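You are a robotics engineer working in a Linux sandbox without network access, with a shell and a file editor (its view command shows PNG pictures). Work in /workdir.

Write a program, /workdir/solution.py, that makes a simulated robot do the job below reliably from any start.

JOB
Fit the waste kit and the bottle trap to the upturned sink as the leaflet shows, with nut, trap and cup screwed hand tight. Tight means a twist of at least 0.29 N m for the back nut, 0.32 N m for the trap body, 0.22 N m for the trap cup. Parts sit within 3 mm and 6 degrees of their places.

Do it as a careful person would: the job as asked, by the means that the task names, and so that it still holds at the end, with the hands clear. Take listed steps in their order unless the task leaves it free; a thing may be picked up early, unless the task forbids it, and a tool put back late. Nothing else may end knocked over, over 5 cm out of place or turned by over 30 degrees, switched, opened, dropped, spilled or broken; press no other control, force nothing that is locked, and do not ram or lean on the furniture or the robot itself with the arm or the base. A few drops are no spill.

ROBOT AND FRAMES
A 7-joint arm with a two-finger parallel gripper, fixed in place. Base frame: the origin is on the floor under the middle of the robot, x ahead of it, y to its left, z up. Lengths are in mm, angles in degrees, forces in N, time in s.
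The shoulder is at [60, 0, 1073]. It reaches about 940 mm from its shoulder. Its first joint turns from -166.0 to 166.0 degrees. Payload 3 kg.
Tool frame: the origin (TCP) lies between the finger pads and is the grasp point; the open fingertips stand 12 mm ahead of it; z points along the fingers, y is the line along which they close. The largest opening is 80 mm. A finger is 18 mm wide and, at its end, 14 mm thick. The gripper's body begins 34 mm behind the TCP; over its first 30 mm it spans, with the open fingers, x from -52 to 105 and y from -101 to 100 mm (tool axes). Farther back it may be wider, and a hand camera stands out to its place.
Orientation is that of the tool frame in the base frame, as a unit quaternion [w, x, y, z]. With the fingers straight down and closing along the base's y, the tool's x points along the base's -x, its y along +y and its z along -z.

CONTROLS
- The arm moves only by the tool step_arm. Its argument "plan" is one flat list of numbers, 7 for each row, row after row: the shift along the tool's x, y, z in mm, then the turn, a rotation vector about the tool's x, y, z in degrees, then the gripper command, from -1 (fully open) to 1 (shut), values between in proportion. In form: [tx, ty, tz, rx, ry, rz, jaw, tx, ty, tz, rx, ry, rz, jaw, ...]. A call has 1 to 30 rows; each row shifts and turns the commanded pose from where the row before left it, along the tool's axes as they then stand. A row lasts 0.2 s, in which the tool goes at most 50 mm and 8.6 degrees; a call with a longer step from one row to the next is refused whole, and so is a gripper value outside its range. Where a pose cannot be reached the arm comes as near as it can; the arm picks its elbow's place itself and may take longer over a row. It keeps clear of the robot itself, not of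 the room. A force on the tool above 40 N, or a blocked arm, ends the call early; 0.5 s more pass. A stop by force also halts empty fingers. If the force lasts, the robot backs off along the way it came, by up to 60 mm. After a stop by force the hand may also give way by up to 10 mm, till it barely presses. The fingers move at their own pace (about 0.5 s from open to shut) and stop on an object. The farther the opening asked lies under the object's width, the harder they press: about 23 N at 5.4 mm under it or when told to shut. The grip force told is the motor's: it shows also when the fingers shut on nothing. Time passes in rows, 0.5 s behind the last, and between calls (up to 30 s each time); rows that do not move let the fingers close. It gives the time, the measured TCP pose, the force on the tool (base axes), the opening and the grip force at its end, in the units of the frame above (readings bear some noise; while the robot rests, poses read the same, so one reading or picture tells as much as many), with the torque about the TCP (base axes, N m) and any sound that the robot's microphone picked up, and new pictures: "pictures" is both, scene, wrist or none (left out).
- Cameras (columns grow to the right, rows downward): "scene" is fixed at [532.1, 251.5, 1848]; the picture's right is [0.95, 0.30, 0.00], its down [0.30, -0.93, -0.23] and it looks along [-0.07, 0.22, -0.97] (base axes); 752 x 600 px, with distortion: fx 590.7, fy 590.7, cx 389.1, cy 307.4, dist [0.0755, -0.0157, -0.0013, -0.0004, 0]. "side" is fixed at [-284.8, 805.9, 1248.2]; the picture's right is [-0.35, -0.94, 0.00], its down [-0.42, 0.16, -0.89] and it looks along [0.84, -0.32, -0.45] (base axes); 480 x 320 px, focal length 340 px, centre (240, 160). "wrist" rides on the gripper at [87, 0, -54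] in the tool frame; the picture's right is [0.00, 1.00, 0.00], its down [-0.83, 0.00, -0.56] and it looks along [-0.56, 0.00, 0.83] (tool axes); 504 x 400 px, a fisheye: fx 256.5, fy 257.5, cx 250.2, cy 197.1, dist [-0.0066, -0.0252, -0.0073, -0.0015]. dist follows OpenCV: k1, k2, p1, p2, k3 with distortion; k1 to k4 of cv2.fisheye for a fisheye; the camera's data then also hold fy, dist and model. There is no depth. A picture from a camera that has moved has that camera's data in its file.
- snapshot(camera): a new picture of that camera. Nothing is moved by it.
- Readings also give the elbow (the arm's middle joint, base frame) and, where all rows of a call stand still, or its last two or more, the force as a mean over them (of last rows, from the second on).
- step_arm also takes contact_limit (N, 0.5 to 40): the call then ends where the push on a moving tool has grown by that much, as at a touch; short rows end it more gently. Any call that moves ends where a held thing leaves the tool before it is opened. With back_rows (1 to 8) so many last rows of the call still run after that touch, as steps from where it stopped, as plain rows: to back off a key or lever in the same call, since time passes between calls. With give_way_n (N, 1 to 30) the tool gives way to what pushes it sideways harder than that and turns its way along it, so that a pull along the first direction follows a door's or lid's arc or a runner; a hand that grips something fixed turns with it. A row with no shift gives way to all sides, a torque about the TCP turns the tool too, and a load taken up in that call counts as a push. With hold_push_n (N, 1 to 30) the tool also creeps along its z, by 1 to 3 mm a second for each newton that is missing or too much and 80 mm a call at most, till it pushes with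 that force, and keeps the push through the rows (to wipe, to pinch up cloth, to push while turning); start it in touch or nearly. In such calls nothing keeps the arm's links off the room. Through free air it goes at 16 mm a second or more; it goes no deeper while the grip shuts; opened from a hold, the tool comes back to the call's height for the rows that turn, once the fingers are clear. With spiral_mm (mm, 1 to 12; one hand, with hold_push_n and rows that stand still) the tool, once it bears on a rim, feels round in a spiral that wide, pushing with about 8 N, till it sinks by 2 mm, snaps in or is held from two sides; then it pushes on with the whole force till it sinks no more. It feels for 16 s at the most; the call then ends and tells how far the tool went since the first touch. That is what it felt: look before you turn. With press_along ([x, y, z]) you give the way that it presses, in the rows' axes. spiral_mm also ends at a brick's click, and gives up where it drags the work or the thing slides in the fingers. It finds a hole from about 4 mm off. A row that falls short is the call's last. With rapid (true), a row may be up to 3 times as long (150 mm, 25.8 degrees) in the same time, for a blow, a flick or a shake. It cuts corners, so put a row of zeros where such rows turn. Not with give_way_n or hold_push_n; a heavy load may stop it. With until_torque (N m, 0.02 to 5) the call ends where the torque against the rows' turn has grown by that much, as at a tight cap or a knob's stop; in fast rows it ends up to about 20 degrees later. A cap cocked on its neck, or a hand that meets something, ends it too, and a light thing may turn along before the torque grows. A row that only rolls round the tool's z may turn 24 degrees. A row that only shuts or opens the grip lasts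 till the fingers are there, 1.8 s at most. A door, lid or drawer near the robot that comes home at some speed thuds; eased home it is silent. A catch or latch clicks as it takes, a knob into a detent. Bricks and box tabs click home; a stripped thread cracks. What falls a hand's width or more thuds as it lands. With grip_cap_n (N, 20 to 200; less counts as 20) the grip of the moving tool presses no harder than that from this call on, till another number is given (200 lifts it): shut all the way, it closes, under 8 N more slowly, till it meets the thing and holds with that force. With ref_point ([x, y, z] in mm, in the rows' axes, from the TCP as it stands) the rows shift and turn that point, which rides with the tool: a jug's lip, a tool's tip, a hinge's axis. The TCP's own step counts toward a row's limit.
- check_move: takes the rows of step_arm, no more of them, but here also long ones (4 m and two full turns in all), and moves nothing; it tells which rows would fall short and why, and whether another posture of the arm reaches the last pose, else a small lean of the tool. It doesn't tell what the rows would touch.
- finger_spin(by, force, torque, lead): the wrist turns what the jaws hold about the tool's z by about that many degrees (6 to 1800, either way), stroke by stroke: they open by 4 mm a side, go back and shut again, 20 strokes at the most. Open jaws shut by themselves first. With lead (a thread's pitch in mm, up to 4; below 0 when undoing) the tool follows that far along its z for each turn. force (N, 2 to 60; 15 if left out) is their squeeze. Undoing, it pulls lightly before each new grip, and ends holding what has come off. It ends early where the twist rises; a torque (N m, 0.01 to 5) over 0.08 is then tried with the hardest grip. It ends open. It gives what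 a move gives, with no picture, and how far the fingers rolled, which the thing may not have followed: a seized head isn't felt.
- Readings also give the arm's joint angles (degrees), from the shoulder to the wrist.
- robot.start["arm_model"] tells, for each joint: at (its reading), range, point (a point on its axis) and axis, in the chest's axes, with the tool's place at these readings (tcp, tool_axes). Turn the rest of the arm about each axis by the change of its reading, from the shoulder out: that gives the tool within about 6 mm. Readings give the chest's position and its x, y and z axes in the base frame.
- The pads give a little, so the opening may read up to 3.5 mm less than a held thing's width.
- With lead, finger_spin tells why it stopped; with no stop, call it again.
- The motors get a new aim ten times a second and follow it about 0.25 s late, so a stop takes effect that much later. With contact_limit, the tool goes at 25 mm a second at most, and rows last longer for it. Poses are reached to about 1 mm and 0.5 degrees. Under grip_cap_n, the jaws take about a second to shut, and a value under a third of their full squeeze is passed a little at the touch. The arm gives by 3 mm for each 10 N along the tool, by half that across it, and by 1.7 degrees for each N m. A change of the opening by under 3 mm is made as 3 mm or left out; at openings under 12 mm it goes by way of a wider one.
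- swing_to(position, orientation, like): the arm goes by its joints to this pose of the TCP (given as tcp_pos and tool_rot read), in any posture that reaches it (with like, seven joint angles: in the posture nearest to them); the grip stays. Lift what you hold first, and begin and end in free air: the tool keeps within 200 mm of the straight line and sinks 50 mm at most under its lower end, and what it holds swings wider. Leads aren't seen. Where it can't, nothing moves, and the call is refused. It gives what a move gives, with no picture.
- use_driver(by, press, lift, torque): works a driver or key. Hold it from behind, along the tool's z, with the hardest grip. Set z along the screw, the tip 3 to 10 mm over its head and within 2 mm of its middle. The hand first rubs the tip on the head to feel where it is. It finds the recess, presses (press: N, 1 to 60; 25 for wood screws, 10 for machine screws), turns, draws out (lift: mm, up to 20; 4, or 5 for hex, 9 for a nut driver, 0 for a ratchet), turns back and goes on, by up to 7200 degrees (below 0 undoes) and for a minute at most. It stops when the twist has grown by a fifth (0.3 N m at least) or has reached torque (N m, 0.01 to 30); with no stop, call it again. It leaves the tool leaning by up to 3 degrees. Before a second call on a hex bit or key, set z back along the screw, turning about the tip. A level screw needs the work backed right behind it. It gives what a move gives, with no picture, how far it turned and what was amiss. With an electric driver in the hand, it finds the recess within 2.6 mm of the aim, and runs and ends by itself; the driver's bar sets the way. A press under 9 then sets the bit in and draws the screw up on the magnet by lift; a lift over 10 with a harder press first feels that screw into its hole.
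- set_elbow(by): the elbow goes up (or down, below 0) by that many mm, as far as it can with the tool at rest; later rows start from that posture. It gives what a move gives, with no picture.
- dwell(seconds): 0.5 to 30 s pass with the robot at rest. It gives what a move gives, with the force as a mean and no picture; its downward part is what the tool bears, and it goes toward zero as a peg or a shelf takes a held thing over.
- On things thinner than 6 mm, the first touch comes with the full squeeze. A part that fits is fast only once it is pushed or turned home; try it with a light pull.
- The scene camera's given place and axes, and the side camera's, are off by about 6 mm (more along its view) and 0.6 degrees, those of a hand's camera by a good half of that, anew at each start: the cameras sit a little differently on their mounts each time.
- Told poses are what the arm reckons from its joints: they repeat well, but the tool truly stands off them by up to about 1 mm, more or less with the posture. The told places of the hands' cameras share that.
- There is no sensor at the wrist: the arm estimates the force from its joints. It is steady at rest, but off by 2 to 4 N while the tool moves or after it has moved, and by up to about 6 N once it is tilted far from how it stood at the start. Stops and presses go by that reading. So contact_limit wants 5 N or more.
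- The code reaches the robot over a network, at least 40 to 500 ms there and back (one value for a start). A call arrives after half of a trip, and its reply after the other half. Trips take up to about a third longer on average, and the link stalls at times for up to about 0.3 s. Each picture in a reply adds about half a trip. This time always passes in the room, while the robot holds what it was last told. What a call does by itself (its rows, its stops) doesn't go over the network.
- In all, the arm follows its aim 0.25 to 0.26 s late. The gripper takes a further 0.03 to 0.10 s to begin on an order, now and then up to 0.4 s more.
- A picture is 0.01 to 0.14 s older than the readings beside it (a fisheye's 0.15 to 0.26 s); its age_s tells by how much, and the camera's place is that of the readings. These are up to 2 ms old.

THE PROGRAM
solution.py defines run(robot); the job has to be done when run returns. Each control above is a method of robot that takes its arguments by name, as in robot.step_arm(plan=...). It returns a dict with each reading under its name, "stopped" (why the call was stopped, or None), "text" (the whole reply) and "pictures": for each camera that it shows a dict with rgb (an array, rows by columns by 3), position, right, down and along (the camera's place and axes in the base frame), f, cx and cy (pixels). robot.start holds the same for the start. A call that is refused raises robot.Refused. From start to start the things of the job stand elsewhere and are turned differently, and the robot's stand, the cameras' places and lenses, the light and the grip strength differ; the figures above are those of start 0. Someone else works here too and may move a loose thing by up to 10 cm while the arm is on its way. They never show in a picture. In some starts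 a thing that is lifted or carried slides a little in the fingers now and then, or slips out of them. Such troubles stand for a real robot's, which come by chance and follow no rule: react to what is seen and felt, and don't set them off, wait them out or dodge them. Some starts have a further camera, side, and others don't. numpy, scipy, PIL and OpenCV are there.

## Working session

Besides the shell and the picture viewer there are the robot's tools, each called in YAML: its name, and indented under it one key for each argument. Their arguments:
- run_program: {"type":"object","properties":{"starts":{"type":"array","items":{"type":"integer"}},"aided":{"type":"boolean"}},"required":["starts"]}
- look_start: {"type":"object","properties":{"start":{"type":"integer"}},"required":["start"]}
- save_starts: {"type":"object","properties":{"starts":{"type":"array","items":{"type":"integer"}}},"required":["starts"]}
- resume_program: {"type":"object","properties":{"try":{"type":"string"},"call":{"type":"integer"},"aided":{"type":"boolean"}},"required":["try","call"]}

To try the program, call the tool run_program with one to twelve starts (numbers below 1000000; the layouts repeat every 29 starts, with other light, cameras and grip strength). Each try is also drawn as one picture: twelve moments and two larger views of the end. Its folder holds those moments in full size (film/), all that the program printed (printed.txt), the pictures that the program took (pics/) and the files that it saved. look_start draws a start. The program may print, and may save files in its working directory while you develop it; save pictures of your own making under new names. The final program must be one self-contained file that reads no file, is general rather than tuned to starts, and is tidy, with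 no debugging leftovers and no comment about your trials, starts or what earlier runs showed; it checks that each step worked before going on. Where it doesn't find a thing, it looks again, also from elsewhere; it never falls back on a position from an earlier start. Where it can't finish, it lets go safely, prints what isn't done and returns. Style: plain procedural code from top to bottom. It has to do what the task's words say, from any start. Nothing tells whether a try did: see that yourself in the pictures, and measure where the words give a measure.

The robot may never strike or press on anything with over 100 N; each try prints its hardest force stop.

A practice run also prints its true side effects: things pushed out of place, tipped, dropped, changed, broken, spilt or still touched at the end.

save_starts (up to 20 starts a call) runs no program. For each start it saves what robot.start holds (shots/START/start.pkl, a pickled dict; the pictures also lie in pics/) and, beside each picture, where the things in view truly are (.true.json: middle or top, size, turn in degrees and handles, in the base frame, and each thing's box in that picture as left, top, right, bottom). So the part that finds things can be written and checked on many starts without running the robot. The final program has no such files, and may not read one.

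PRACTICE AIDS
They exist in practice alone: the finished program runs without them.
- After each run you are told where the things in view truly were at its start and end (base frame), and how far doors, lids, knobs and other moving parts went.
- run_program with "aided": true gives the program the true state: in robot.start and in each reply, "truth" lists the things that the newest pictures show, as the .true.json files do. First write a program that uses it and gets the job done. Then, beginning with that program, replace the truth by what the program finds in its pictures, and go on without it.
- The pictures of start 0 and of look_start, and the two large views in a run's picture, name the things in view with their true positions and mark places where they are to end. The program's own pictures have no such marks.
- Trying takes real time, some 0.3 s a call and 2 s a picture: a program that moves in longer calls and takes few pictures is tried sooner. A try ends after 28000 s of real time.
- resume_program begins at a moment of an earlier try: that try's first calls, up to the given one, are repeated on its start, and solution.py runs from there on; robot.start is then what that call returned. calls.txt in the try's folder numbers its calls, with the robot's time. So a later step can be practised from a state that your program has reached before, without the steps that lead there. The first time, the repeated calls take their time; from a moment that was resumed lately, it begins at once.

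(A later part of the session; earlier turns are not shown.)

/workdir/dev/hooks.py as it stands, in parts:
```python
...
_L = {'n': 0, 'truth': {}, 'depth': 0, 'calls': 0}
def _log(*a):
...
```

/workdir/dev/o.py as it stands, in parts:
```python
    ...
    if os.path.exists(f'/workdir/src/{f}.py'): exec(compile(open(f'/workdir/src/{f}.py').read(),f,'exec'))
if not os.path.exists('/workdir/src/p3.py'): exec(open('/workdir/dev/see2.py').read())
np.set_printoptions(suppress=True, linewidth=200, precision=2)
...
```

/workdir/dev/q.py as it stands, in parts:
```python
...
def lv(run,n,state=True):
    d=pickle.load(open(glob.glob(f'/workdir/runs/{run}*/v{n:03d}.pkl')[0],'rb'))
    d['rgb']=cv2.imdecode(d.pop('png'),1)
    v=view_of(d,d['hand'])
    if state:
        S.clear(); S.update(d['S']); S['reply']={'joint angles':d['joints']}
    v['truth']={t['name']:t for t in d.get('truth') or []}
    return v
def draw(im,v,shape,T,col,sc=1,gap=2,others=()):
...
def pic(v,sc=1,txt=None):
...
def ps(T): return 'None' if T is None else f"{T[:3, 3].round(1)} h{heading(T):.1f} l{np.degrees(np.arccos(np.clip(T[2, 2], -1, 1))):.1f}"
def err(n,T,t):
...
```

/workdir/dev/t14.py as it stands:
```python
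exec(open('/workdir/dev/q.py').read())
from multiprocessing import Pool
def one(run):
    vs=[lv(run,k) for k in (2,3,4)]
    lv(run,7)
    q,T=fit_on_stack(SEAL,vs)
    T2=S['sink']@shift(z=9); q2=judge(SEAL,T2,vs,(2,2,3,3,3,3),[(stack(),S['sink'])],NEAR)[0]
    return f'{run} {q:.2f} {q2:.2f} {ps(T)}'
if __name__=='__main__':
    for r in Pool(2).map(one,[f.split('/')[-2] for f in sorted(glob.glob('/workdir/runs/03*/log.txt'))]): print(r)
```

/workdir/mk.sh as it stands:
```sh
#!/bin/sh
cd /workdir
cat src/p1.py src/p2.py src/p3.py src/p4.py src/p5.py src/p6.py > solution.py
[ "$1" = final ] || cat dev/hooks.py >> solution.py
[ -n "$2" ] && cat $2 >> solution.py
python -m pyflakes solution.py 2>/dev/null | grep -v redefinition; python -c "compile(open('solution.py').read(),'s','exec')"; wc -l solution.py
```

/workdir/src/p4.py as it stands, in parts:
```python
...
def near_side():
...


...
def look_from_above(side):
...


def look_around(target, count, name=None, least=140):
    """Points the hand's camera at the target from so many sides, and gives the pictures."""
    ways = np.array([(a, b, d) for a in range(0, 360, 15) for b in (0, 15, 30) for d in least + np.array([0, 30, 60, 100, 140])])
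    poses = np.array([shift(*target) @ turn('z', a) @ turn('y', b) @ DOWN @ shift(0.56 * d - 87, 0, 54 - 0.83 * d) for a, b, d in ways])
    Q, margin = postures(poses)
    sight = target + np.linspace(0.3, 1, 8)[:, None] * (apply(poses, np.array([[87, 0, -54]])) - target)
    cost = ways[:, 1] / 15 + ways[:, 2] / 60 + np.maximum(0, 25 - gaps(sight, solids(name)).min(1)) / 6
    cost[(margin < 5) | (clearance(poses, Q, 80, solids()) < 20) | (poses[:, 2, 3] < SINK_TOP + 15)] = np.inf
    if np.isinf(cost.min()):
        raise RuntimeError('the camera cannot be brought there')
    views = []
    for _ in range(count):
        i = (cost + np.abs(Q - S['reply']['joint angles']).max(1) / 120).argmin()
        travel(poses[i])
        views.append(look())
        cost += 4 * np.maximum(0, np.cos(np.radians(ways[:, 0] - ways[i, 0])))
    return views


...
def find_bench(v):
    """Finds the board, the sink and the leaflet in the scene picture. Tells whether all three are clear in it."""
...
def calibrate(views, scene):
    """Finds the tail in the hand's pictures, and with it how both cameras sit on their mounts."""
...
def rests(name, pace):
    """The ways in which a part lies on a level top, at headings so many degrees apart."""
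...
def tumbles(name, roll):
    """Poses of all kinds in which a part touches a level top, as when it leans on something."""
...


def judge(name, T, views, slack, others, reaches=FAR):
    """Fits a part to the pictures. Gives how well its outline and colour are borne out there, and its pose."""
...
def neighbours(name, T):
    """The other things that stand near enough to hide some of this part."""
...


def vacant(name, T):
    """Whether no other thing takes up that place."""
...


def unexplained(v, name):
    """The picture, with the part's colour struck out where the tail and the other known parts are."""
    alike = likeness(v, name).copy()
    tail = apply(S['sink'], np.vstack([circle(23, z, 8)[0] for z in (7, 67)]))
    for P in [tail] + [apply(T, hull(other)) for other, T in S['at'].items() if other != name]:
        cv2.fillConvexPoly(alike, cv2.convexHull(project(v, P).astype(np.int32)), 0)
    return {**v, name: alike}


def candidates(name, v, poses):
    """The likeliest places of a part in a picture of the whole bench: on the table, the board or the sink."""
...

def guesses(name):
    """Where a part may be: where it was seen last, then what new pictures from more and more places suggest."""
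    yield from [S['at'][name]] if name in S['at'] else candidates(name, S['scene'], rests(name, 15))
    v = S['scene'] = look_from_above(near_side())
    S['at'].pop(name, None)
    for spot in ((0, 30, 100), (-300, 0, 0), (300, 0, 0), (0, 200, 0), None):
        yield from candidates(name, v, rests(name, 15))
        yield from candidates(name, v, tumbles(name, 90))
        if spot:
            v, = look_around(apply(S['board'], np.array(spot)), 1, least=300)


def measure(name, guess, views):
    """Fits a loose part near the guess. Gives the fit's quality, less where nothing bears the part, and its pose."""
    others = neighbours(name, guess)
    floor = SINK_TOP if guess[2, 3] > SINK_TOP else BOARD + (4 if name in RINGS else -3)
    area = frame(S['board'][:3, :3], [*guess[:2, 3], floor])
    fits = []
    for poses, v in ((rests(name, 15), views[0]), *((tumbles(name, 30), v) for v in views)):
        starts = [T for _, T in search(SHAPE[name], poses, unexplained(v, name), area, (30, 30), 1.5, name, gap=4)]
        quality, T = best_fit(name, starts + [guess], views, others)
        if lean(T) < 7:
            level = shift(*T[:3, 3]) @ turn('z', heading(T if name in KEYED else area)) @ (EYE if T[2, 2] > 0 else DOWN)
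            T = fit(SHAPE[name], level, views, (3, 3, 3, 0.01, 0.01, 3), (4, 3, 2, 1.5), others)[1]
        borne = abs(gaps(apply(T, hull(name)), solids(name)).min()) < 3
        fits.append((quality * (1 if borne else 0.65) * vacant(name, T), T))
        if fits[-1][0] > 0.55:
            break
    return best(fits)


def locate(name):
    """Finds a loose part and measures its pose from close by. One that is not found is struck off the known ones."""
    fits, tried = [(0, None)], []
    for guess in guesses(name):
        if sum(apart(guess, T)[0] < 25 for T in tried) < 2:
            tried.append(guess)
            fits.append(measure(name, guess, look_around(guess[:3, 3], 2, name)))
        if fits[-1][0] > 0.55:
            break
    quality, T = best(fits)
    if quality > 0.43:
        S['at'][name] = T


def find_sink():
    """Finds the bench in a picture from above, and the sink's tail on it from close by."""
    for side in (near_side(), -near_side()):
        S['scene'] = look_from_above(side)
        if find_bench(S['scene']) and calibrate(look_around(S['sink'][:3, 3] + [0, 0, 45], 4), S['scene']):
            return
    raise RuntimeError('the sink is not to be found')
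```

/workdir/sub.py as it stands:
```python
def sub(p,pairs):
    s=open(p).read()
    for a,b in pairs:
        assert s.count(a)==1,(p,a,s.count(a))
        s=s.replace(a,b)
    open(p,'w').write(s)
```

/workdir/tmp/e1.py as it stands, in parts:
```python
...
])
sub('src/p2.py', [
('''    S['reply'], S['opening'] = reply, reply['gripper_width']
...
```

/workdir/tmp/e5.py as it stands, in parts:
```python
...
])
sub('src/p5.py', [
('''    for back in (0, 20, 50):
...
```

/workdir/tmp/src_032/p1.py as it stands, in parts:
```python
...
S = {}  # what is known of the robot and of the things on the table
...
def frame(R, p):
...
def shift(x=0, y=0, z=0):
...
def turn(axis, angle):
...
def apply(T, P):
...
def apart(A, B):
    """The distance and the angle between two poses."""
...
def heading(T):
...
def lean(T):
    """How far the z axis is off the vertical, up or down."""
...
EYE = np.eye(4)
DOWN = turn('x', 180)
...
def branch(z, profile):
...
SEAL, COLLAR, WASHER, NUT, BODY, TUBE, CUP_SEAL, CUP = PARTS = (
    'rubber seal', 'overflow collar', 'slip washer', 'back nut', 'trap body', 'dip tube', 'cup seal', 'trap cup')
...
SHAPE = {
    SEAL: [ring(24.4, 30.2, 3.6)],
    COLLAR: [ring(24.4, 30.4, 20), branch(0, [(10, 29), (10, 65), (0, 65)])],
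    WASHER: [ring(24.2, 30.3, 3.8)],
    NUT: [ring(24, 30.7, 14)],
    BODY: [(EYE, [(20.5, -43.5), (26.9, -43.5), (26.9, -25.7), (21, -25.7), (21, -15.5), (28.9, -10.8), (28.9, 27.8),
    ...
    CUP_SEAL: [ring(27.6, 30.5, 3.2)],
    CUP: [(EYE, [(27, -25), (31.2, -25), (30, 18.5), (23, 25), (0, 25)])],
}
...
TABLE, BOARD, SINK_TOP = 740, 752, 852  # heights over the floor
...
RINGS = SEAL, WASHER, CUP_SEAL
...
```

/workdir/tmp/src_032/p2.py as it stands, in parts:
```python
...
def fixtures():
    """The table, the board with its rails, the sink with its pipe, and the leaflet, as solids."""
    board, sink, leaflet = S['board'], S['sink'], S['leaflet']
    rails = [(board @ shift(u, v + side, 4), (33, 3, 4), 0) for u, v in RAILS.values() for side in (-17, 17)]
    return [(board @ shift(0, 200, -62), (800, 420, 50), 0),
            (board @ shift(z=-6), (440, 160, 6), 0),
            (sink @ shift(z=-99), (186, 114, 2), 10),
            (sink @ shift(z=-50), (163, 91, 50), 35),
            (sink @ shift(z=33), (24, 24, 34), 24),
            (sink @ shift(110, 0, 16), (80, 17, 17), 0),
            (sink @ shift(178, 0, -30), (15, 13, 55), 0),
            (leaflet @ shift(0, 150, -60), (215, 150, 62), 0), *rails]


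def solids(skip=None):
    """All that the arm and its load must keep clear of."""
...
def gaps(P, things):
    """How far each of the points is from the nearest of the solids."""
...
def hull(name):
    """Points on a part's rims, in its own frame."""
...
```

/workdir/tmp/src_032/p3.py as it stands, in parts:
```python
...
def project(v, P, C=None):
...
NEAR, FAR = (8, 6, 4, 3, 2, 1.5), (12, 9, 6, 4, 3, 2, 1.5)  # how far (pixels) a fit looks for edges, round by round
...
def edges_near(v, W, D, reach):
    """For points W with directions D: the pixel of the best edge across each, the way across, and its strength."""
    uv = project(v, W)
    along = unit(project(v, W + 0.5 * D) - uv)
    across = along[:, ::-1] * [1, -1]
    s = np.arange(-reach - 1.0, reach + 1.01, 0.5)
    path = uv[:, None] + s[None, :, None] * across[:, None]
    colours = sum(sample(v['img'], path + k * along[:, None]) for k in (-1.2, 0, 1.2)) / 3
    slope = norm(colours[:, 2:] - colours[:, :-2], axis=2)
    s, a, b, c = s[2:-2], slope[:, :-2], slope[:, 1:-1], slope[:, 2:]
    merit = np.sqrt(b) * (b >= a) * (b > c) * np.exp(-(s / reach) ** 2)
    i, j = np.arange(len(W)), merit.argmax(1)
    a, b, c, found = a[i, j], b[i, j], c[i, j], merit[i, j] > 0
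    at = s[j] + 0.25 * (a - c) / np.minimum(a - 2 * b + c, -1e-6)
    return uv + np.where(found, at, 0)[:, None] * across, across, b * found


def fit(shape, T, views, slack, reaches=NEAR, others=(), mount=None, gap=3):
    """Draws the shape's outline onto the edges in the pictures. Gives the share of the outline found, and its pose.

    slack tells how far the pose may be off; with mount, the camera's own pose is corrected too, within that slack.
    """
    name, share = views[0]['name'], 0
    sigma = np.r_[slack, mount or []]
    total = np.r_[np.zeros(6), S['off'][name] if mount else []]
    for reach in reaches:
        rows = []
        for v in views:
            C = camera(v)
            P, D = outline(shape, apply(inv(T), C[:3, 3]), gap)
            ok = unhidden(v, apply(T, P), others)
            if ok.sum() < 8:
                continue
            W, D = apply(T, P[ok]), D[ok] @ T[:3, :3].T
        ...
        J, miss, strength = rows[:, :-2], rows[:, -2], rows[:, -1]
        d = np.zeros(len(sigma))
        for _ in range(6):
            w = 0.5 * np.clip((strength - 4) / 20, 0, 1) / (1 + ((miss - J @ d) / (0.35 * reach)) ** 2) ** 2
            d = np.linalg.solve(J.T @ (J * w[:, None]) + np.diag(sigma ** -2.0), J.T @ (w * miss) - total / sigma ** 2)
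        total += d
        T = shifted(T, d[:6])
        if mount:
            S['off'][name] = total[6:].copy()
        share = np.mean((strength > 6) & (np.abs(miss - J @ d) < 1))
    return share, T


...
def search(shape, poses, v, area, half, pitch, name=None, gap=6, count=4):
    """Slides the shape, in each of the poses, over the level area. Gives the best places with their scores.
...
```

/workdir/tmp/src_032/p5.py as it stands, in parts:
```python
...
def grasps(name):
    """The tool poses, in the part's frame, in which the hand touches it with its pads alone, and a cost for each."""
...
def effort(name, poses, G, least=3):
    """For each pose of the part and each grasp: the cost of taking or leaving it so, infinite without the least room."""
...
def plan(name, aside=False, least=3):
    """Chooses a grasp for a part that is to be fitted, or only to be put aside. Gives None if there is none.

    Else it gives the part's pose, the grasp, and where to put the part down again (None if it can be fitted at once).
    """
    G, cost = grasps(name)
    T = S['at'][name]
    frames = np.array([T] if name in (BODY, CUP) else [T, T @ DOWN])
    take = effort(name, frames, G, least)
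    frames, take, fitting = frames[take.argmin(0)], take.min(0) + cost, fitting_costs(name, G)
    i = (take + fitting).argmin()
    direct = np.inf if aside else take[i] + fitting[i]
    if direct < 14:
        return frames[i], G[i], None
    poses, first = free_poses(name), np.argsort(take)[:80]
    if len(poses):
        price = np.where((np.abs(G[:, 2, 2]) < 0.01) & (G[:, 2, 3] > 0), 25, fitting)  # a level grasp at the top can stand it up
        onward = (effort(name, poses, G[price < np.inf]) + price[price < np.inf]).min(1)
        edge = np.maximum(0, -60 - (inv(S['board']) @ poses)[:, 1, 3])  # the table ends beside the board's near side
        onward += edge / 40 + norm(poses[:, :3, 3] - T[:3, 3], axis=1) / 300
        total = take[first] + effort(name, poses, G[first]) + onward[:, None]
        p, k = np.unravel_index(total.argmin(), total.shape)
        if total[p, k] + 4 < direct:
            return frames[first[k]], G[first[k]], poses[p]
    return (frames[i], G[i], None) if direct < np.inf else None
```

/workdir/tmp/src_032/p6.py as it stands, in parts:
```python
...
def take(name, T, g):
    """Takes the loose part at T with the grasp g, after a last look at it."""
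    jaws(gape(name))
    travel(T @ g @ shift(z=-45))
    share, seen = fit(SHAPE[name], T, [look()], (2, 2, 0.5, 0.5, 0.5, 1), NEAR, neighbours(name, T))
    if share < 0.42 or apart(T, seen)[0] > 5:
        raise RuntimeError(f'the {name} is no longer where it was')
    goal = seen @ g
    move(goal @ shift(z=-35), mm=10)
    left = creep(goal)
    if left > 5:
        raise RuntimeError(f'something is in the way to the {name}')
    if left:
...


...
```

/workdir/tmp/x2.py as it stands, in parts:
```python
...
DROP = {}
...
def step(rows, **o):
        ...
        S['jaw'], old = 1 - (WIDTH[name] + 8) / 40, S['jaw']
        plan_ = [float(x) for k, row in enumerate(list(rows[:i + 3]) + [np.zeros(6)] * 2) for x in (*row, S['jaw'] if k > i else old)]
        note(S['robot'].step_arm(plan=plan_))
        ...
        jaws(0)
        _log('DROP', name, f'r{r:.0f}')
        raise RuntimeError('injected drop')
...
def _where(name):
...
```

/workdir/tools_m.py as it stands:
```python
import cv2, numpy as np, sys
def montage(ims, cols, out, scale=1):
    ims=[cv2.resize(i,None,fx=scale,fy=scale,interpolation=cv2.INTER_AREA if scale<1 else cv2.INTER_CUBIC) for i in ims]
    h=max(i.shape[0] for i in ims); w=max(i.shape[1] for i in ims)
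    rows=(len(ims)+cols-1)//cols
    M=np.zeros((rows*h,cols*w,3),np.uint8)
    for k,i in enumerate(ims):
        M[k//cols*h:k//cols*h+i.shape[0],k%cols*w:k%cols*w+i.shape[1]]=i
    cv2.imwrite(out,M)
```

```bash
cd /workdir && cat > tmp/v2.py <<'E'
exec(open('/workdir/dev/q.py').read())
r,n,name='033_start157',132,CUP_SEAL
views=[lv(r,n-1),lv(r,n)]; c=S['at'].pop(name)[:3,3]
area=frame(S['board'][:3,:3],[*c[:2],SINK_TOP])
T0=search(SHAPE[name],tumbles(name,30),views[0],area,(30,30),1.5,name,gap=4)[0][1]
others=neighbours(name,T0); print(len(others),{k:T[:3,3].round() for k,T in S['at'].items()})
for vs in (views,views[:1],views[1:]):
    q,T=judge(name,T0,vs,(4,4,4,8,8,8),others,NEAR); print(q,ps(T))
ims=[]
q,T=judge(name,T0,views,(4,4,4,8,8,8),others,NEAR)
for v in views:
    im=pic(v,2); draw(im,v,SHAPE[name],T,(0,255,0),2,others=others)
    draw(im,v,[branch(21,[(0,65),(12,65),(12,178),(0,178)])],S['sink'],(255,255,0),2,gap=1)
    x,y=(project(v,c)*2).astype(int); ims.append(im[max(0,y-220):y+220,x-250:x+250])
cv2.imwrite('/workdir/tmp/m.png',np.hstack([cv2.resize(i,(500,440)) for i in ims]))
E
OMP_NUM_THREADS=1 python tmp/v2.py
```

```text
1 {'slip washer': array([143., 632., 753.]), 'back nut': array([ 56., 635., 759.]), 'trap cup': array([640.,  98., 778.]), 'rubber seal': array([214., 540., 760.]), 'overflow collar': array([226., 690., 762.]), 'trap body': array([651., 241., 796.]), 'dip tube': array([553.,  28., 789.])}
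0.778640370909242 [461.2 353.6 877.1] h45.2 l48.3
0.7708053392262184 [460.9 353.6 877.5] h45.2 l48.2
0.7530612562791611 [461.2 353.8 876.9] h45.1 l48.3
```

View /workdir/tmp/m.png

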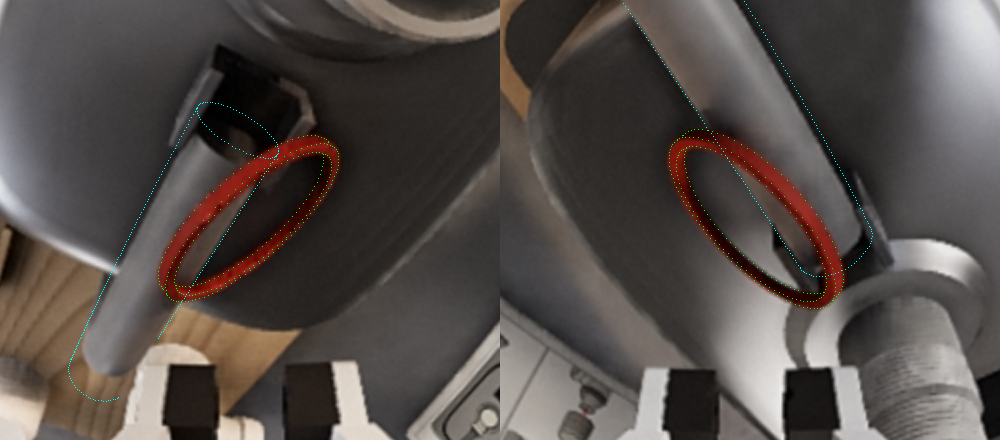

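```bash
cd /workdir && python - <<'E'
from sub import sub
sub('src/p2.py',[("""            (sink @ shift(110, 0, 16), (80, 17, 17), 0),
""","""            (sink @ shift(z=3), (40, 40, 4), 40),
            (sink @ shift(57, 0, 15), (13, 17, 15), 0),
            (sink @ shift(130, 0, 21) @ turn('y', 90), (11, 11, 60), 11),
"""),
('"""The table, the board with its rails, the sink with its pipe, and the leaflet, as solids."""','"""The table, the board, the sink with its tail, cradle and pipe, the leaflet and the rails, as solids."""')])
sub('src/p3.py',[("""    slope = norm(colours[:, 2:] - colours[:, :-2], axis=2)
""","""    gain = np.maximum(1, 6 - colours[:, 1:-1].max(2) / 7)  # black on black shows only faint edges
    slope = gain * norm(colours[:, 2:] - colours[:, :-2], axis=2)
""")])
sub('src/p4.py',[("""        borne = abs(gaps(apply(T, hull(name)), solids(name)).min()) < 3
        fits.append((quality * (1 if borne else 0.65) * vacant(name, T), T))
""","""        fits.append((quality * (1 if borne(name, T) else 0.65) * vacant(name, T), T))
"""),
('''def unexplained(''','''def borne(name, T):
    """Whether a loose part can rest so: in touch with something and not sunk into the board. A ring on edge must lean."""
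    P = apply(T, hull(name))
    props = P[P[:, 2] > T[2, 3] - 3] if name in RINGS and lean(T) > 35 else P
    return gaps(props, solids(name)).min() < 3 and gaps(P, S['fixtures'][:2]).min() > -3


def unexplained('''),
])
sub('dev/q.py',[("S['reply']={'joint angles':d['joints']}","S['reply']={'joint angles':d['joints']}\n        if 'leaflet' in S and 'sink' in S: S['fixtures']=fixtures()")])
E
cat > tmp/v2.py <<'E'
exec(open('/workdir/dev/q.py').read())
for r,n,name in [('033_start154',81,SEAL),('033_start156',85,SEAL),('033_start157',132,CUP_SEAL),('033_start156',213,BODY),('032_start144',30,SEAL)]:
    views=[lv(r,n-1),lv(r,n)]; S['at'].pop(name,0); c=np.array(views[1]['truth'][name]['centre'],float)
    q,T=measure(name,shift(*c),views)
    print(r,name,round(q,2),ps(T),'true',c,'judge',round(judge(name,T,views,(.1,)*6,neighbours(name,T),NEAR)[0],2),borne(name,T),vacant(name,T))
    if name==SEAL:
        q,T=judge(name,shift(*c),views,(4,4,4,8,8,8),neighbours(name,shift(*c)),NEAR); print('    at truth',round(q,2),ps(T))
E
export OMP_NUM_THREADS=1; python tmp/v2.py; python dev/t14.py | cut -c5-22 | tr '\n' ' '
```

```text
033_start154 rubber seal 0.32 [438.2 625.2 856. ] h-44.9 l0.0 true [439. 625. 856.] judge 0.37 True True
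    at truth 0.32 [437.2 624.1 856.6] h-0.0 l5.1
033_start156 rubber seal 0.6 [333.9 605.7 856.2] h-45.0 l0.0 true [335. 606. 856.] judge 0.6 True True
    at truth 0.59 [333.9 605.7 856.1] h0.0 l0.6
033_start157 cup seal 0.77 [461.2 353.6 877.1] h47.0 l48.3 true [461. 353. 876.] judge 0.78 True True
033_start156 trap body 0.44 [554.2 353.3 796.4] h97.5 l55.7 true [555. 365. 790.] judge 0.44 True True
032_start144 rubber seal 0.72 [518.1 512.3 876.8] h6.7 l54.3 true [518. 513. 878.] judge 0.72 True True
    at truth 0.36 [518.1 509.1 876.6] h2.9 l29.0
start130 0.33 0.31 start131 0.20 0.25 start132 0.14 0.13 start133 0.20 0.14 start134 0.30 0.30 start135 0.24 0.20 start136 0.30 0.29 start137 0.15 0.07 start135 0.26 0.21 start136 0.26 0.35 start138 0.17 0.14 start139 0.28 0.24 start140 0.45 0.45 start141 0.24 0.16 start142 0.12 0.06 start143 0.33 0.43 start140 0.43 0.44 start144 0.31 0.31 start145 0.27 0.22 start146 0.18 0.22 start147 0.26 0.28 start148 0.31 0.33 start149 0.27 0.26 start150 0.18 0.16 start151 0.32 0.35 start152 0.37 0.30 start153 0.40 0.32 start154 0.30 0.23 start155 0.30 0.25 start156 0.26 0.32 start157 0.30 0.30 start158 0.30 0.35 
```

```bash
cd /workdir && cat > tmp/v2.py <<'E'
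exec(open('/workdir/dev/q.py').read())
import re
for r,name in [('033_start154',TUBE),('033_start154',CUP),('033_start157',CUP),('033_start158',BODY),('033_start158',CUP),('025_start120',BODY)]:
    L=open(f'/workdir/runs/{r}/log.txt').read().split('\n')
    i=[k for k,l in enumerate(L) if 'NO GRASP' in l and name in l][0]
    l=[x for x in L[:i] if 'locate '+name in x][-1]; n=int(re.search(r'v(\d+)$',l).group(1))
    views=[lv(r,n-1),lv(r,n)]; c=np.array(views[1]['truth'][name]['centre'],float)
    q,T=measure(name,shift(*c),views); S['at'][name]=T
    G,cost=grasps(name); frames=np.array([T] if name in (BODY,CUP) else [T,T@DOWN])
    print(r,name,round(q,2),ps(T),'d',round(norm((T[:3,3]-S['points'][0])[:2])),'sink',(inv(S['sink'])@T)[:3,3].round(),'leaflet',(inv(S['sink'])@S['leaflet'])[:3,3].round(),heading(inv(S['sink'])@S['leaflet']).round())
    fx=S['fixtures']
    for label,f in (('all',fx),('no leaflet',[x for x in fx if x[1][0]!=215]),('no bowl',[x for x in fx if x[1][0]!=163])):
        S['fixtures']=f
        print('    ',label,[int(np.isfinite(effort(name,frames,G,least)).sum()) for least in (3,-3)])
    S['fixtures']=fx
E
export OMP_NUM_THREADS=1; python tmp/v2.py
```

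```text
033_start154 dip tube 0.52 [660.  630.4 769.9] h-111.6 l76.3 d 870 sink [ 81. 154. -82.] leaflet [ -47.  237. -112.] 10.0
     all [0, 0]
     no leaflet [0, 0]
     no bowl [0, 0]Traceback (most recent call last):
  File "/workdir/tmp/v2.py", line 7, in <module>
    views=[lv(r,n-1),lv(r,n)]; c=np.array(views[1]['truth'][name]['centre'],float)
                                          ~~~~~~~~~~~~~~~~~^^^^^^
KeyError: 'trap cup'
```

```bash
cd /workdir && sed -i "s/c=np.array(views\[1\]\['truth'\]\[name\]\['centre'\],float)/c=np.array([float(x) for x in re.search(r'q[0-9.]+ \\\\[([^]]*)]',l).group(1).split()])/" tmp/v2.py && OMP_NUM_THREADS=1 python tmp/v2.py; cat > tmp/v1.py <<'E'
exec(open('/workdir/dev/q.py').read())
ims=[cv2.resize(pic(lv(r,n),1,r[-3:]),(504,400)) for r,n in (('033_start154',133),('033_start157',139),('033_start158',247),('033_start158',297))]
cv2.imwrite('/workdir/tmp/m.png',np.vstack([np.hstack(ims[:2]),np.hstack(ims[2:])]))
E
python tmp/v1.py
```

```text
033_start154 dip tube 0.52 [660.  630.2 770. ] h-111.2 l76.2 d 870 sink [ 81. 153. -82.] leaflet [ -47.  237. -112.] 10.0
     all [0, 0]
     no leaflet [0, 0]
     no bowl [0, 0]
033_start154 trap cup 0.6 [631.6 672.7 763.7] h-44.9 l180.0 d 883 sink [ 31. 163. -88.] leaflet [ -48.  237. -112.] 10.0
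     all [0, 0]
     no leaflet [0, 0]
     no bowl [0, 0]
033_start157 trap cup 0.67 [548.5 540.8 764. ] h-44.7 l180.0 d 729 sink [ 15. 210. -88.] leaflet [  92.  262. -112.] 11.0
     all [13, 29]
     no leaflet [224, 261]
     no bowl [22, 42]
033_start158 trap body 0.43 [519.5 742.7 775.2] h-169.3 l76.3 d 873 sink [-147.  184.  -77.] leaflet [  17.  223. -112.] 2.0
     all [0, 0]
     no leaflet [0, 0]
     no bowl [0, 0]
033_start158 trap cup 0.64 [717.4 555.5 764.7] h-44.7 l180.0 d 861 sink [125. 190. -87.] leaflet [  17.  223. -112.] 2.0
     all [0, 0]
     no leaflet [0, 0]
     no bowl [0, 0]
025_start120 trap body 0.69 [741.7 476.4 776.8] h121.6 l75.6 d 832 sink [198. 152. -75.] leaflet [  84.  222. -112.] -15.0
     all [0, 1]
     no leaflet [0, 1]
     no bowl [26, 32]
```

View /workdir/tmp/m.png

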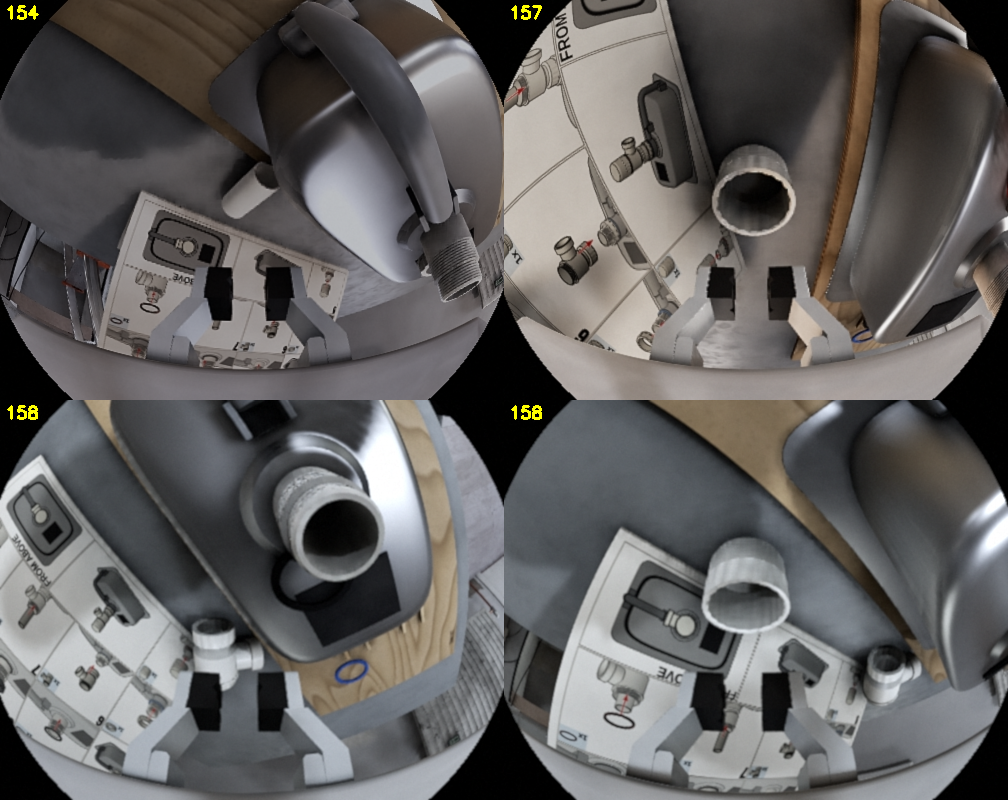

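```bash
cd /workdir && grep -B9 "FAIL grasp trap cup" runs/033_start153/log.txt | cut -c1-170; grep -B12 "FAIL grasp rubber" runs/033_start157/log.txt | cut -c1-170; grep -B3 "FAIL prep back nut" runs/033_start155/log.txt | cut -c1-170;  grep -h "STOP" runs/033_start155/log.txt | cut -c1-170;  grep -B4 "passed its" runs/033_start155/log.txt | cut -c1-150 | head
```

```text
  2574 c703   check_grip s0.74 w62.1 [0.5 0.1 9. ] h-89.9 l179.5 err [ 0.4  0.2 -1. ] y114.0 t0 v215
  2579 c704     SOUND ['heard: thud']
  2580 c705   DROP trap cup r223
  2580 c705  !! travel : RuntimeError injected drop q 0.74 w 0.0 v215
  2583 c707  recover  v215
  2606 c715  find_stack s0.81 [530.8 403.1 852. ] h-45.5 l0.0 TRUE [533.0, 401.0, 835.0] y-45.0 t0 v218
  2618 c719  locate trap cup q0.57 [699.6 109.8 777. ] h-45.0 l180.0 err [-0.4 -0.2  0. ] y-104.0 t180 v220
  2618 c719  plan trap cup tilt128 lean53 m50 room22.0 z-16 -> [400. -40.] LYING lean38 v220
  2637 c723  !! take trap cup: RuntimeError the trap cup is no longer where it was q 0.57 w 73.3 v221
  2637 c723  RESULT FAIL grasp trap cup [328. -85. -75.] t180 the trap cup is no longer where it was v221
   326 c141  plan back nut tilt8 lean13 m28 room3.2 z8 -> [-400.  -40.] up lean8 v43
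   340 c146   creep left 0.0  v44
   344 c149   check_grip s0.71 w60.5 [-0.4 -0.1  7.9] h90.0 l172.2 err [ 0.2 -0.2  0.4] y164.0 t21 v45
   352 c151  check_grip s0.66 w60.3 [-0.4 -0.1  7.7] h90.0 l171.6 err [-0.5 -0.1 -0.6] y168.0 t0 v46
   357 c154   creep left 6.2 part [-398.9  -72.4  -92.8] h0.3 l0.2 v46
   358 c156   let_go [-398.8  -73.2  -84.1] F[-0.6, 1.8, 0.3] v46
   360 c157  put_down [ 52.3 629.6 818.2] h45.3 l171.4 v46
   370 c161  locate back nut q0.65 [ 55.7 634.9 758.7] h-44.7 l0.0 err [-0.3 -0.1 -0.3] y167.0 t0 v48
   370 c161  plan rubber seal NO GRASP {} v48
   370 c161  plan slip washer NO GRASP {'aside': True} v48
   370 c161  plan rubber seal tilt30 lean34 m44 room0.1 z12 -> [-260.  120.] up lean30 v48
   382 c164  !! take rubber seal: RuntimeError the rubber seal is no longer where it was q 0.65 w 22.5 v49
   382 c164  RESULT FAIL grasp rubber seal [-239.    2.  -91.] t167 the rubber seal is no longer where it was v49
   496 c199  RESULT ok slip washer [-111.   19.    4.] t0 scene v50 looks 9
   496 c199  plan back nut tilt38 lean37 m12 room1.4 z10 -> [400. 100.] up lean38 v59
   509 c203  !! take back nut: RuntimeError the back nut is no longer where it was q 0.92 w 72.8 v60
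   509 c203  RESULT FAIL prep back nut [-388.   69.  -93.] t0 the back nut is no longer where it was v60
   904 c371     STOP stopped in row 1: the force on the tool passed its limit at 40 N (the  [506.1 312.3 766.9] F [-2.0, 0.2, -1.2]
   882 c361  find_stack s0.84 [424.4 509.  852.1] h-45.0 l0.0 TRUE [426.0, 507.0, 835.0] y-45.0 t0 v99
   892 c365  locate cup seal q0.74 [529.8 330.8 754.9] h-44.8 l0.0 err [ 0.8 -1.2 -1.1] y-27.0 t4 v101
   892 c365  plan cup seal tilt23 lean22 m41 room0.7 z12 -> [ 200. -120.] up lean23 v101
   903 c370   creep left 0.0  v102
   904 c371     STOP stopped in row 1: the force on the tool passed its limit at 40 N (the  [506.1 312.3 766.9] F [-2.0, 0.2, -1.2]
```

```bash
cd /workdir && cat > tmp/v1.py <<'E'
exec(open('/workdir/dev/q.py').read())
ims=[]
for r,n,name in (('033_start153',221,CUP),('033_start157',49,SEAL),('033_start155',60,NUT),('033_start155',102,CUP_SEAL)):
    v=lv(r,n); T=S['at'][name]; o=neighbours(name,T)
    s,U=fit(SHAPE[name],T,[v],(2,2,.5,.5,.5,1),NEAR,o); print(r,name,round(s,2),np.round(apart(T,U),1),v['truth'].get(name,{}).get('centre'),T[:3,3])
    im=pic(v,1,r[-3:]); draw(im,v,SHAPE[name],T,(0,255,0),1,others=o); ims.append(im)
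cv2.imwrite('/workdir/tmp/m.png',np.vstack([np.hstack(ims[:2]),np.hstack(ims[2:])]))
E
python tmp/v1.py; grep -A4 "passed its" runs/033_start155/log.txt | cut -c1-150
```

```text
033_start153 trap cup 0.36 [1.1 0.1] [700.0, 110.0, 777.0] [699.65 109.78 777.01]
033_start157 rubber seal 0.13 [1. 0.] [221.0, 574.0, 761.0] [213.69 540.32 760.48]
033_start155 back nut 0.04 [0.2 0. ] [199.0, 832.0, 759.0] [261.07 850.39 758.44]
033_start155 cup seal 0.66 [0.9 0. ] [529.0, 332.0, 756.0] [529.84 330.83 754.91]
   904 c371     STOP stopped in row 1: the force on the tool passed its limit at 40 N (the  [506.1 312.3 766.9] F [-2.0, 0.2, -1.2]
   906 c373   check_grip s0.69 w3.0 [  0.4 -28.5  12.9] h-16.0 l157.5 err [-1.5  1.7 -2.3] y-33.0 t4 v103
   912 c375  check_grip s0.78 w3.0 [  0.4 -28.5  12.9] h-16.0 l157.5 err [-1.5  2.7 -1.7] y-33.0 t4 v104
   917 c378   creep left 7.0 part [ 200.1 -149.   -97.6] h0.2 l0.2 v104
   919 c380   let_go [ 197.1 -177.9  -84.6] F[-1.4, 0.5, -0.2] v104
```

View /workdir/tmp/m.png

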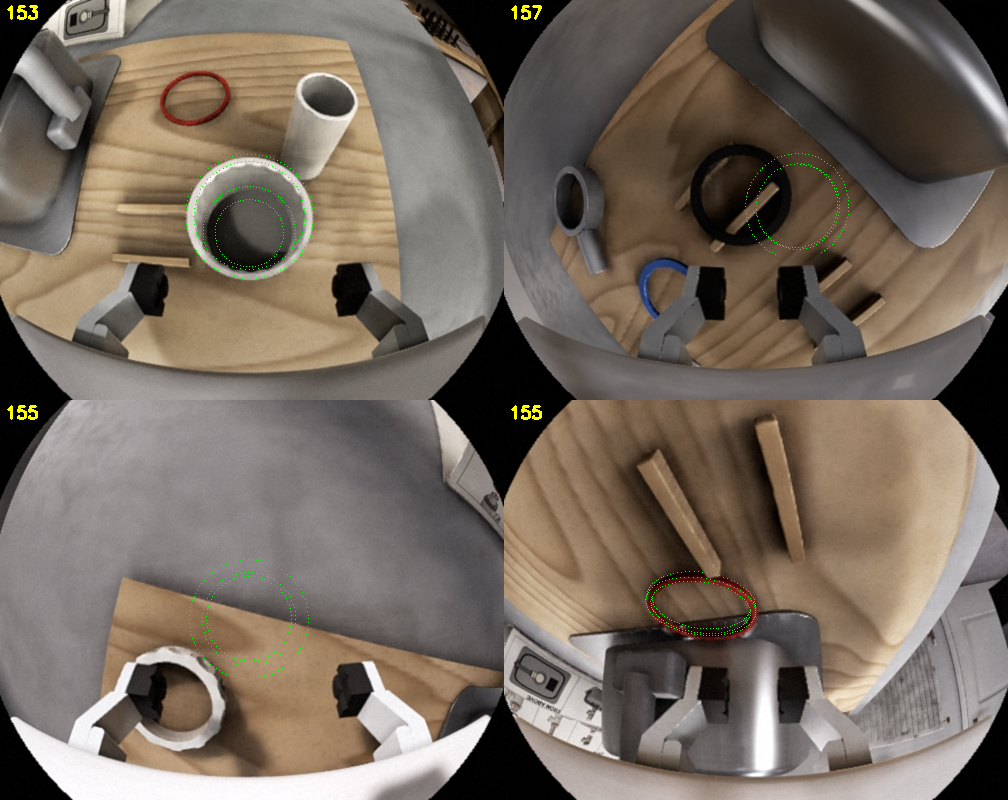

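```bash
cd /workdir && python - <<'E'
from sub import sub
sub('src/p3.py',[("""    name, share = views[0]['name'], 0
    sigma = np.r_[slack, mount or []]
    total = np.r_[np.zeros(6), S['off'][name] if mount else []]
""","""    sigma = np.r_[slack, mount or []]
    total = np.r_[np.zeros(6), S['off'][views[0]['name']] if mount else []]
"""),("S['off'][name] = total[6:].copy()","S['off'][views[0]['name']] = total[6:].copy()")])
sub('src/p4.py',[("""    if np.isinf(cost.min()):
        raise RuntimeError('the camera cannot be brought there')
    views = []
    for _ in range(count):
""","""    views = []
    while len(views) < count and cost.min() < np.inf:
"""),
('''from so many sides, and gives the pictures."""''','''from so many sides, and gives the pictures: none if it cannot get there."""'''),
('''def guesses(name):
    """Where a part may be: where it was seen last, then what new pictures from more and more places suggest."""
    yield from [S['at'][name]] if name in S['at'] else candidates(name, S['scene'], rests(name, 15))
    v = S['scene'] = look_from_above(near_side())
    S['at'].pop(name, None)
    for spot in ((0, 30, 100), (-300, 0, 0), (300, 0, 0), (0, 200, 0), None):
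        yield from candidates(name, v, rests(name, 15))
        yield from candidates(name, v, tumbles(name, 90))
        if spot:
            v, = look_around(apply(S['board'], np.array(spot)), 1, least=300)
''','''def overviews():
    """New pictures of the bench: from the fixed camera, then from the hand's at one place after another."""
    S['scene'] = look_from_above(near_side())
    yield S['scene']
    for spot in (0, 30, 100), (-300, 0, 0), (300, 0, 0), (0, 200, 0):
        yield from look_around(apply(S['board'], np.array(spot)), 1, least=300)


def guesses(name):
    """Where a part may be: where it was seen last, then what the new pictures suggest."""
    yield from [S['at'][name]] if name in S['at'] else candidates(name, S['scene'], rests(name, 15))
    for v in overviews():
        S['at'].pop(name, None)
        yield from candidates(name, v, rests(name, 15))
        yield from candidates(name, v, tumbles(name, 90))
'''),
('''        if sum(apart(guess, T)[0] < 25 for T in tried) < 2:
            tried.append(guess)
            fits.append(measure(name, guess, look_around(guess[:3, 3], 2, name)))
''','''        views = sum(apart(guess, T)[0] < 25 for T in tried) < 2 and look_around(guess[:3, 3], 2, name)
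        if views:
            tried.append(guess)
            fits.append(measure(name, guess, views))
'''),
('''        if find_bench(S['scene']) and calibrate(look_around(S['sink'][:3, 3] + [0, 0, 45], 4), S['scene']):
''','''        views = find_bench(S['scene']) and look_around(S['sink'][:3, 3] + [0, 0, 45], 4)
        if views and calibrate(views, S['scene']):
'''),
])
sub('src/p5.py',[("onward = (effort(name, poses, G[price < np.inf]) + price[price < np.inf]).min(1)","onward = (effort(name, poses, G[price < np.inf]) + price[price < np.inf]).min(1, initial=60)")])
E
cat > tmp/v2.py <<'E'
exec(open('/workdir/dev/q.py').read())
base=[(27, -25), (31.2, -25), (30, 18.5), (23, 25), (0, 25)]
cases=[('033_start153',(221,)),('033_start153',(219,220)),('033_start154',(154,155)),('033_start157',(138,139)),('033_start158',(296,297))]
for inner in ([],[(0,21),(27,21)],[(0,18),(27,18)],[(0,18),(25,18)],[(0,21),(24,21)],[(0,15),(27,15)],[(0,18),(23,18)]):
    SHAPE[CUP]=[(EYE,inner+base)]; out=[]
    for r,ns in cases:
        views=[lv(r,n) for n in ns]
        if r.endswith('153'): lv(r,221); T=S['at'][CUP]
        else: T=shift(*{'4':(631.6,672.7,764.7),'7':(548.5,540.8,764.7),'8':(717.4,555.5,764.7)}[r[-1]])@DOWN
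        out.append(round(float(fit(SHAPE[CUP],T,views,(2,2,.5,.5,.5,1),NEAR)[0]),2))
    print(inner,out)
E
OMP_NUM_THREADS=1 python tmp/v2.py
```

```text
[] [0.36, 0.76, 0.83, 0.84, 0.81]
[(0, 21), (27, 21)] [0.42, 0.78, 0.82, 0.84, 0.81]
[(0, 18), (27, 18)] [0.49, 0.77, 0.8, 0.82, 0.79]
[(0, 18), (25, 18)] [0.41, 0.78, 0.8, 0.85, 0.8]
[(0, 21), (24, 21)] [0.42, 0.78, 0.84, 0.87, 0.82]
[(0, 15), (27, 15)] [0.59, 0.82, 0.84, 0.88, 0.81]
[(0, 18), (23, 18)] [0.42, 0.78, 0.82, 0.85, 0.8]
```

```bash
cd /workdir && sed -i 's/^for inner in .*/for inner in [[(0,z),(r,z)] for z in (16,15,14,13,12,10) for r in (26,27)]:/' tmp/v2.py && OMP_NUM_THREADS=1 python tmp/v2.py
```

```text
[(0, 16), (26, 16)] [0.38, 0.77, 0.81, 0.84, 0.79]
[(0, 16), (27, 16)] [0.54, 0.8, 0.84, 0.86, 0.79]
[(0, 15), (26, 15)] [0.43, 0.79, 0.83, 0.84, 0.8]
[(0, 15), (27, 15)] [0.59, 0.82, 0.84, 0.88, 0.81]
[(0, 14), (26, 14)] [0.46, 0.81, 0.84, 0.86, 0.81]
[(0, 14), (27, 14)] [0.58, 0.82, 0.84, 0.9, 0.83]
[(0, 13), (26, 13)] [0.48, 0.82, 0.83, 0.89, 0.82]
[(0, 13), (27, 13)] [0.63, 0.81, 0.8, 0.9, 0.79]
[(0, 12), (26, 12)] [0.52, 0.81, 0.8, 0.9, 0.81]
[(0, 12), (27, 12)] [0.59, 0.77, 0.79, 0.88, 0.78]
[(0, 10), (26, 10)] [0.6, 0.77, 0.78, 0.87, 0.78]
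[(0, 10), (27, 10)] [0.46, 0.76, 0.78, 0.86, 0.78]
```

```bash
cd /workdir && python - <<'E'
from sub import sub
sub('src/p1.py',[("CUP: [(EYE, [(27, -25),","CUP: [(EYE, [(0, 14), (27, 14), (27, -25),")])
E
cat > dev/t16.py <<'E'
exec(open('/workdir/dev/q.py').read())
import re
R=[]
for f in sorted(glob.glob('/workdir/runs/03*/log.txt')):
    L=open(f).read().split('\n'); run=f.split('/')[-2]
    for i,l in enumerate(L[:-1]):
        m=re.search(r' plan (.*?) tilt',l); nx=L[i+1]
        if m and ('creep left' in nx or '!! take' in nx and 'no longer' in nx):
            name=m.group(1); n=int(re.search(r'v(\d+)$',nx).group(1)); v=lv(run,n); T=S['at'][name]
            s,U=fit(SHAPE[name],T,[v],(2,2,.5,.5,.5,1),NEAR,neighbours(name,T))
            t=v['truth'].get(name); e=norm(err(name,T,t)) if t else -1
            R.append((s,apart(T,U)[0],e,name,run,n,'creep' in nx))
print(len(R))
for x in sorted(R)[:32]: print(f'{x[0]:.2f} moved {x[1]:.1f} err {x[2]:.1f}',*x[3:])
E
OMP_NUM_THREADS=1 python dev/t16.py
```

```text
350
0.01 moved 0.7 err 92.1 overflow collar 031_start138 31 False
0.01 moved 0.1 err 69.1 back nut 033_start157 63 False
0.01 moved 0.6 err 88.5 trap cup 031_start135 81 False
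0.03 moved 0.7 err 69.1 back nut 033_start157 62 False
0.04 moved 0.2 err 64.8 back nut 033_start155 60 False
0.06 moved 2.0 err 56.3 back nut 032_start146 46 False
0.10 moved 1.3 err 95.4 trap cup 030_start130 101 False
0.13 moved 1.0 err 34.5 rubber seal 033_start157 49 False
0.14 moved 0.6 err 15.3 trap body 033_start156 221 False
0.14 moved 1.0 err 15.3 trap body 033_start156 223 False
0.19 moved 0.7 err 76.1 slip washer 033_start158 147 False
0.23 moved 1.0 err 73.1 slip washer 033_start156 103 False
0.24 moved 0.6 err 76.1 slip washer 033_start158 148 False
0.30 moved 1.3 err 13.3 cup seal 033_start156 222 False
0.42 moved 0.9 err 0.0 rubber seal 033_start154 101 False
0.46 moved 1.3 err 250.7 overflow collar 031_start140 96 True
0.47 moved 3.6 err 3.1 trap body 030_start130 55 True
0.50 moved 1.6 err 250.9 overflow collar 031_start140 75 False
0.50 moved 1.0 err 251.7 overflow collar 031_start140 50 True
0.51 moved 0.8 err 264.6 overflow collar 031_start140 116 True
0.53 moved 0.3 err 0.6 rubber seal 033_start153 34 True
0.54 moved 0.3 err 0.7 trap cup 032_start140 93 True
0.54 moved 0.3 err 0.6 overflow collar 033_start156 93 True
0.55 moved 1.4 err 1.4 trap body 030_start130 67 True
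0.55 moved 0.3 err 0.5 trap cup 030_start132 131 True
0.56 moved 0.3 err 1.1 rubber seal 032_start146 22 True
0.56 moved 0.2 err 0.2 trap cup 030_start132 121 True
0.57 moved 0.7 err 0.6 rubber seal 033_start158 22 True
0.57 moved 0.2 err 1.3 rubber seal 030_start132 26 True
0.58 moved 0.7 err 1.0 rubber seal 030_start131 24 True
0.58 moved 0.6 err 1.1 overflow collar 030_start133 58 True
0.58 moved 0.3 err 0.6 trap body 033_start158 169 True
```

```bash
cd /workdir && python - <<'E'
from sub import sub
sub('src/p6.py',[("if share < 0.42 or apart(T, seen)[0] > 5:","if share < 0.38 or apart(T, seen)[0] > 5:")])
sub('tmp/x2.py',[("list(rows[:i + 3]) + [np.zeros(6)] * 2)","list(rows[:i + 3])[:28] + [np.zeros(6)] * 2)"),
("        _log('DROP', name, f'r{r:.0f}')","        _log('DROP', name, f'r{r:.0f}'); _L['dropped'] = name")])
E
cat tmp/x2.py > tmp/x4.py; cat >> tmp/x4.py <<'E'
_install0 = install
def install(name):
    if name == SEAL:
        rng = np.random.default_rng(int(S['sink'][0, 3] * 1000))
        for i in list(rng.permutation([0, 1, 2, 3])[:2]) + list(rng.permutation([4, 5, 6, 7])[:1]): DROP[PARTS[i]] = rng.uniform(55, 230)
        _log('DROPS', DROP)
    _L['lost'] = 0
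    _install0(name)
    if _L.get('dropped') == name: _log('RESULT ok', name, _L.get('landed'))
_inspect0 = inspect
def inspect(name):
    r = _inspect0(name)
    if _L.get('dropped') == name and _L.get('landed_for') != name: _L['landed_for'], _L['landed'] = name, _where(name)
    return r
_fetch0 = fetch
def fetch(name):
    try: _fetch0(name)
    except RuntimeError as e:
        if 'found' in str(e) or 'cannot be' in str(e):
            _L['lost'] += 1
            if _L['lost'] > 1:
                _log('RESULT FAIL', name, _L.get('landed'), _where(name), e); S['knocks'] = 9
        raise
E
./mk.sh dev tmp/x4.py
```

```text
1539 solution.py
```

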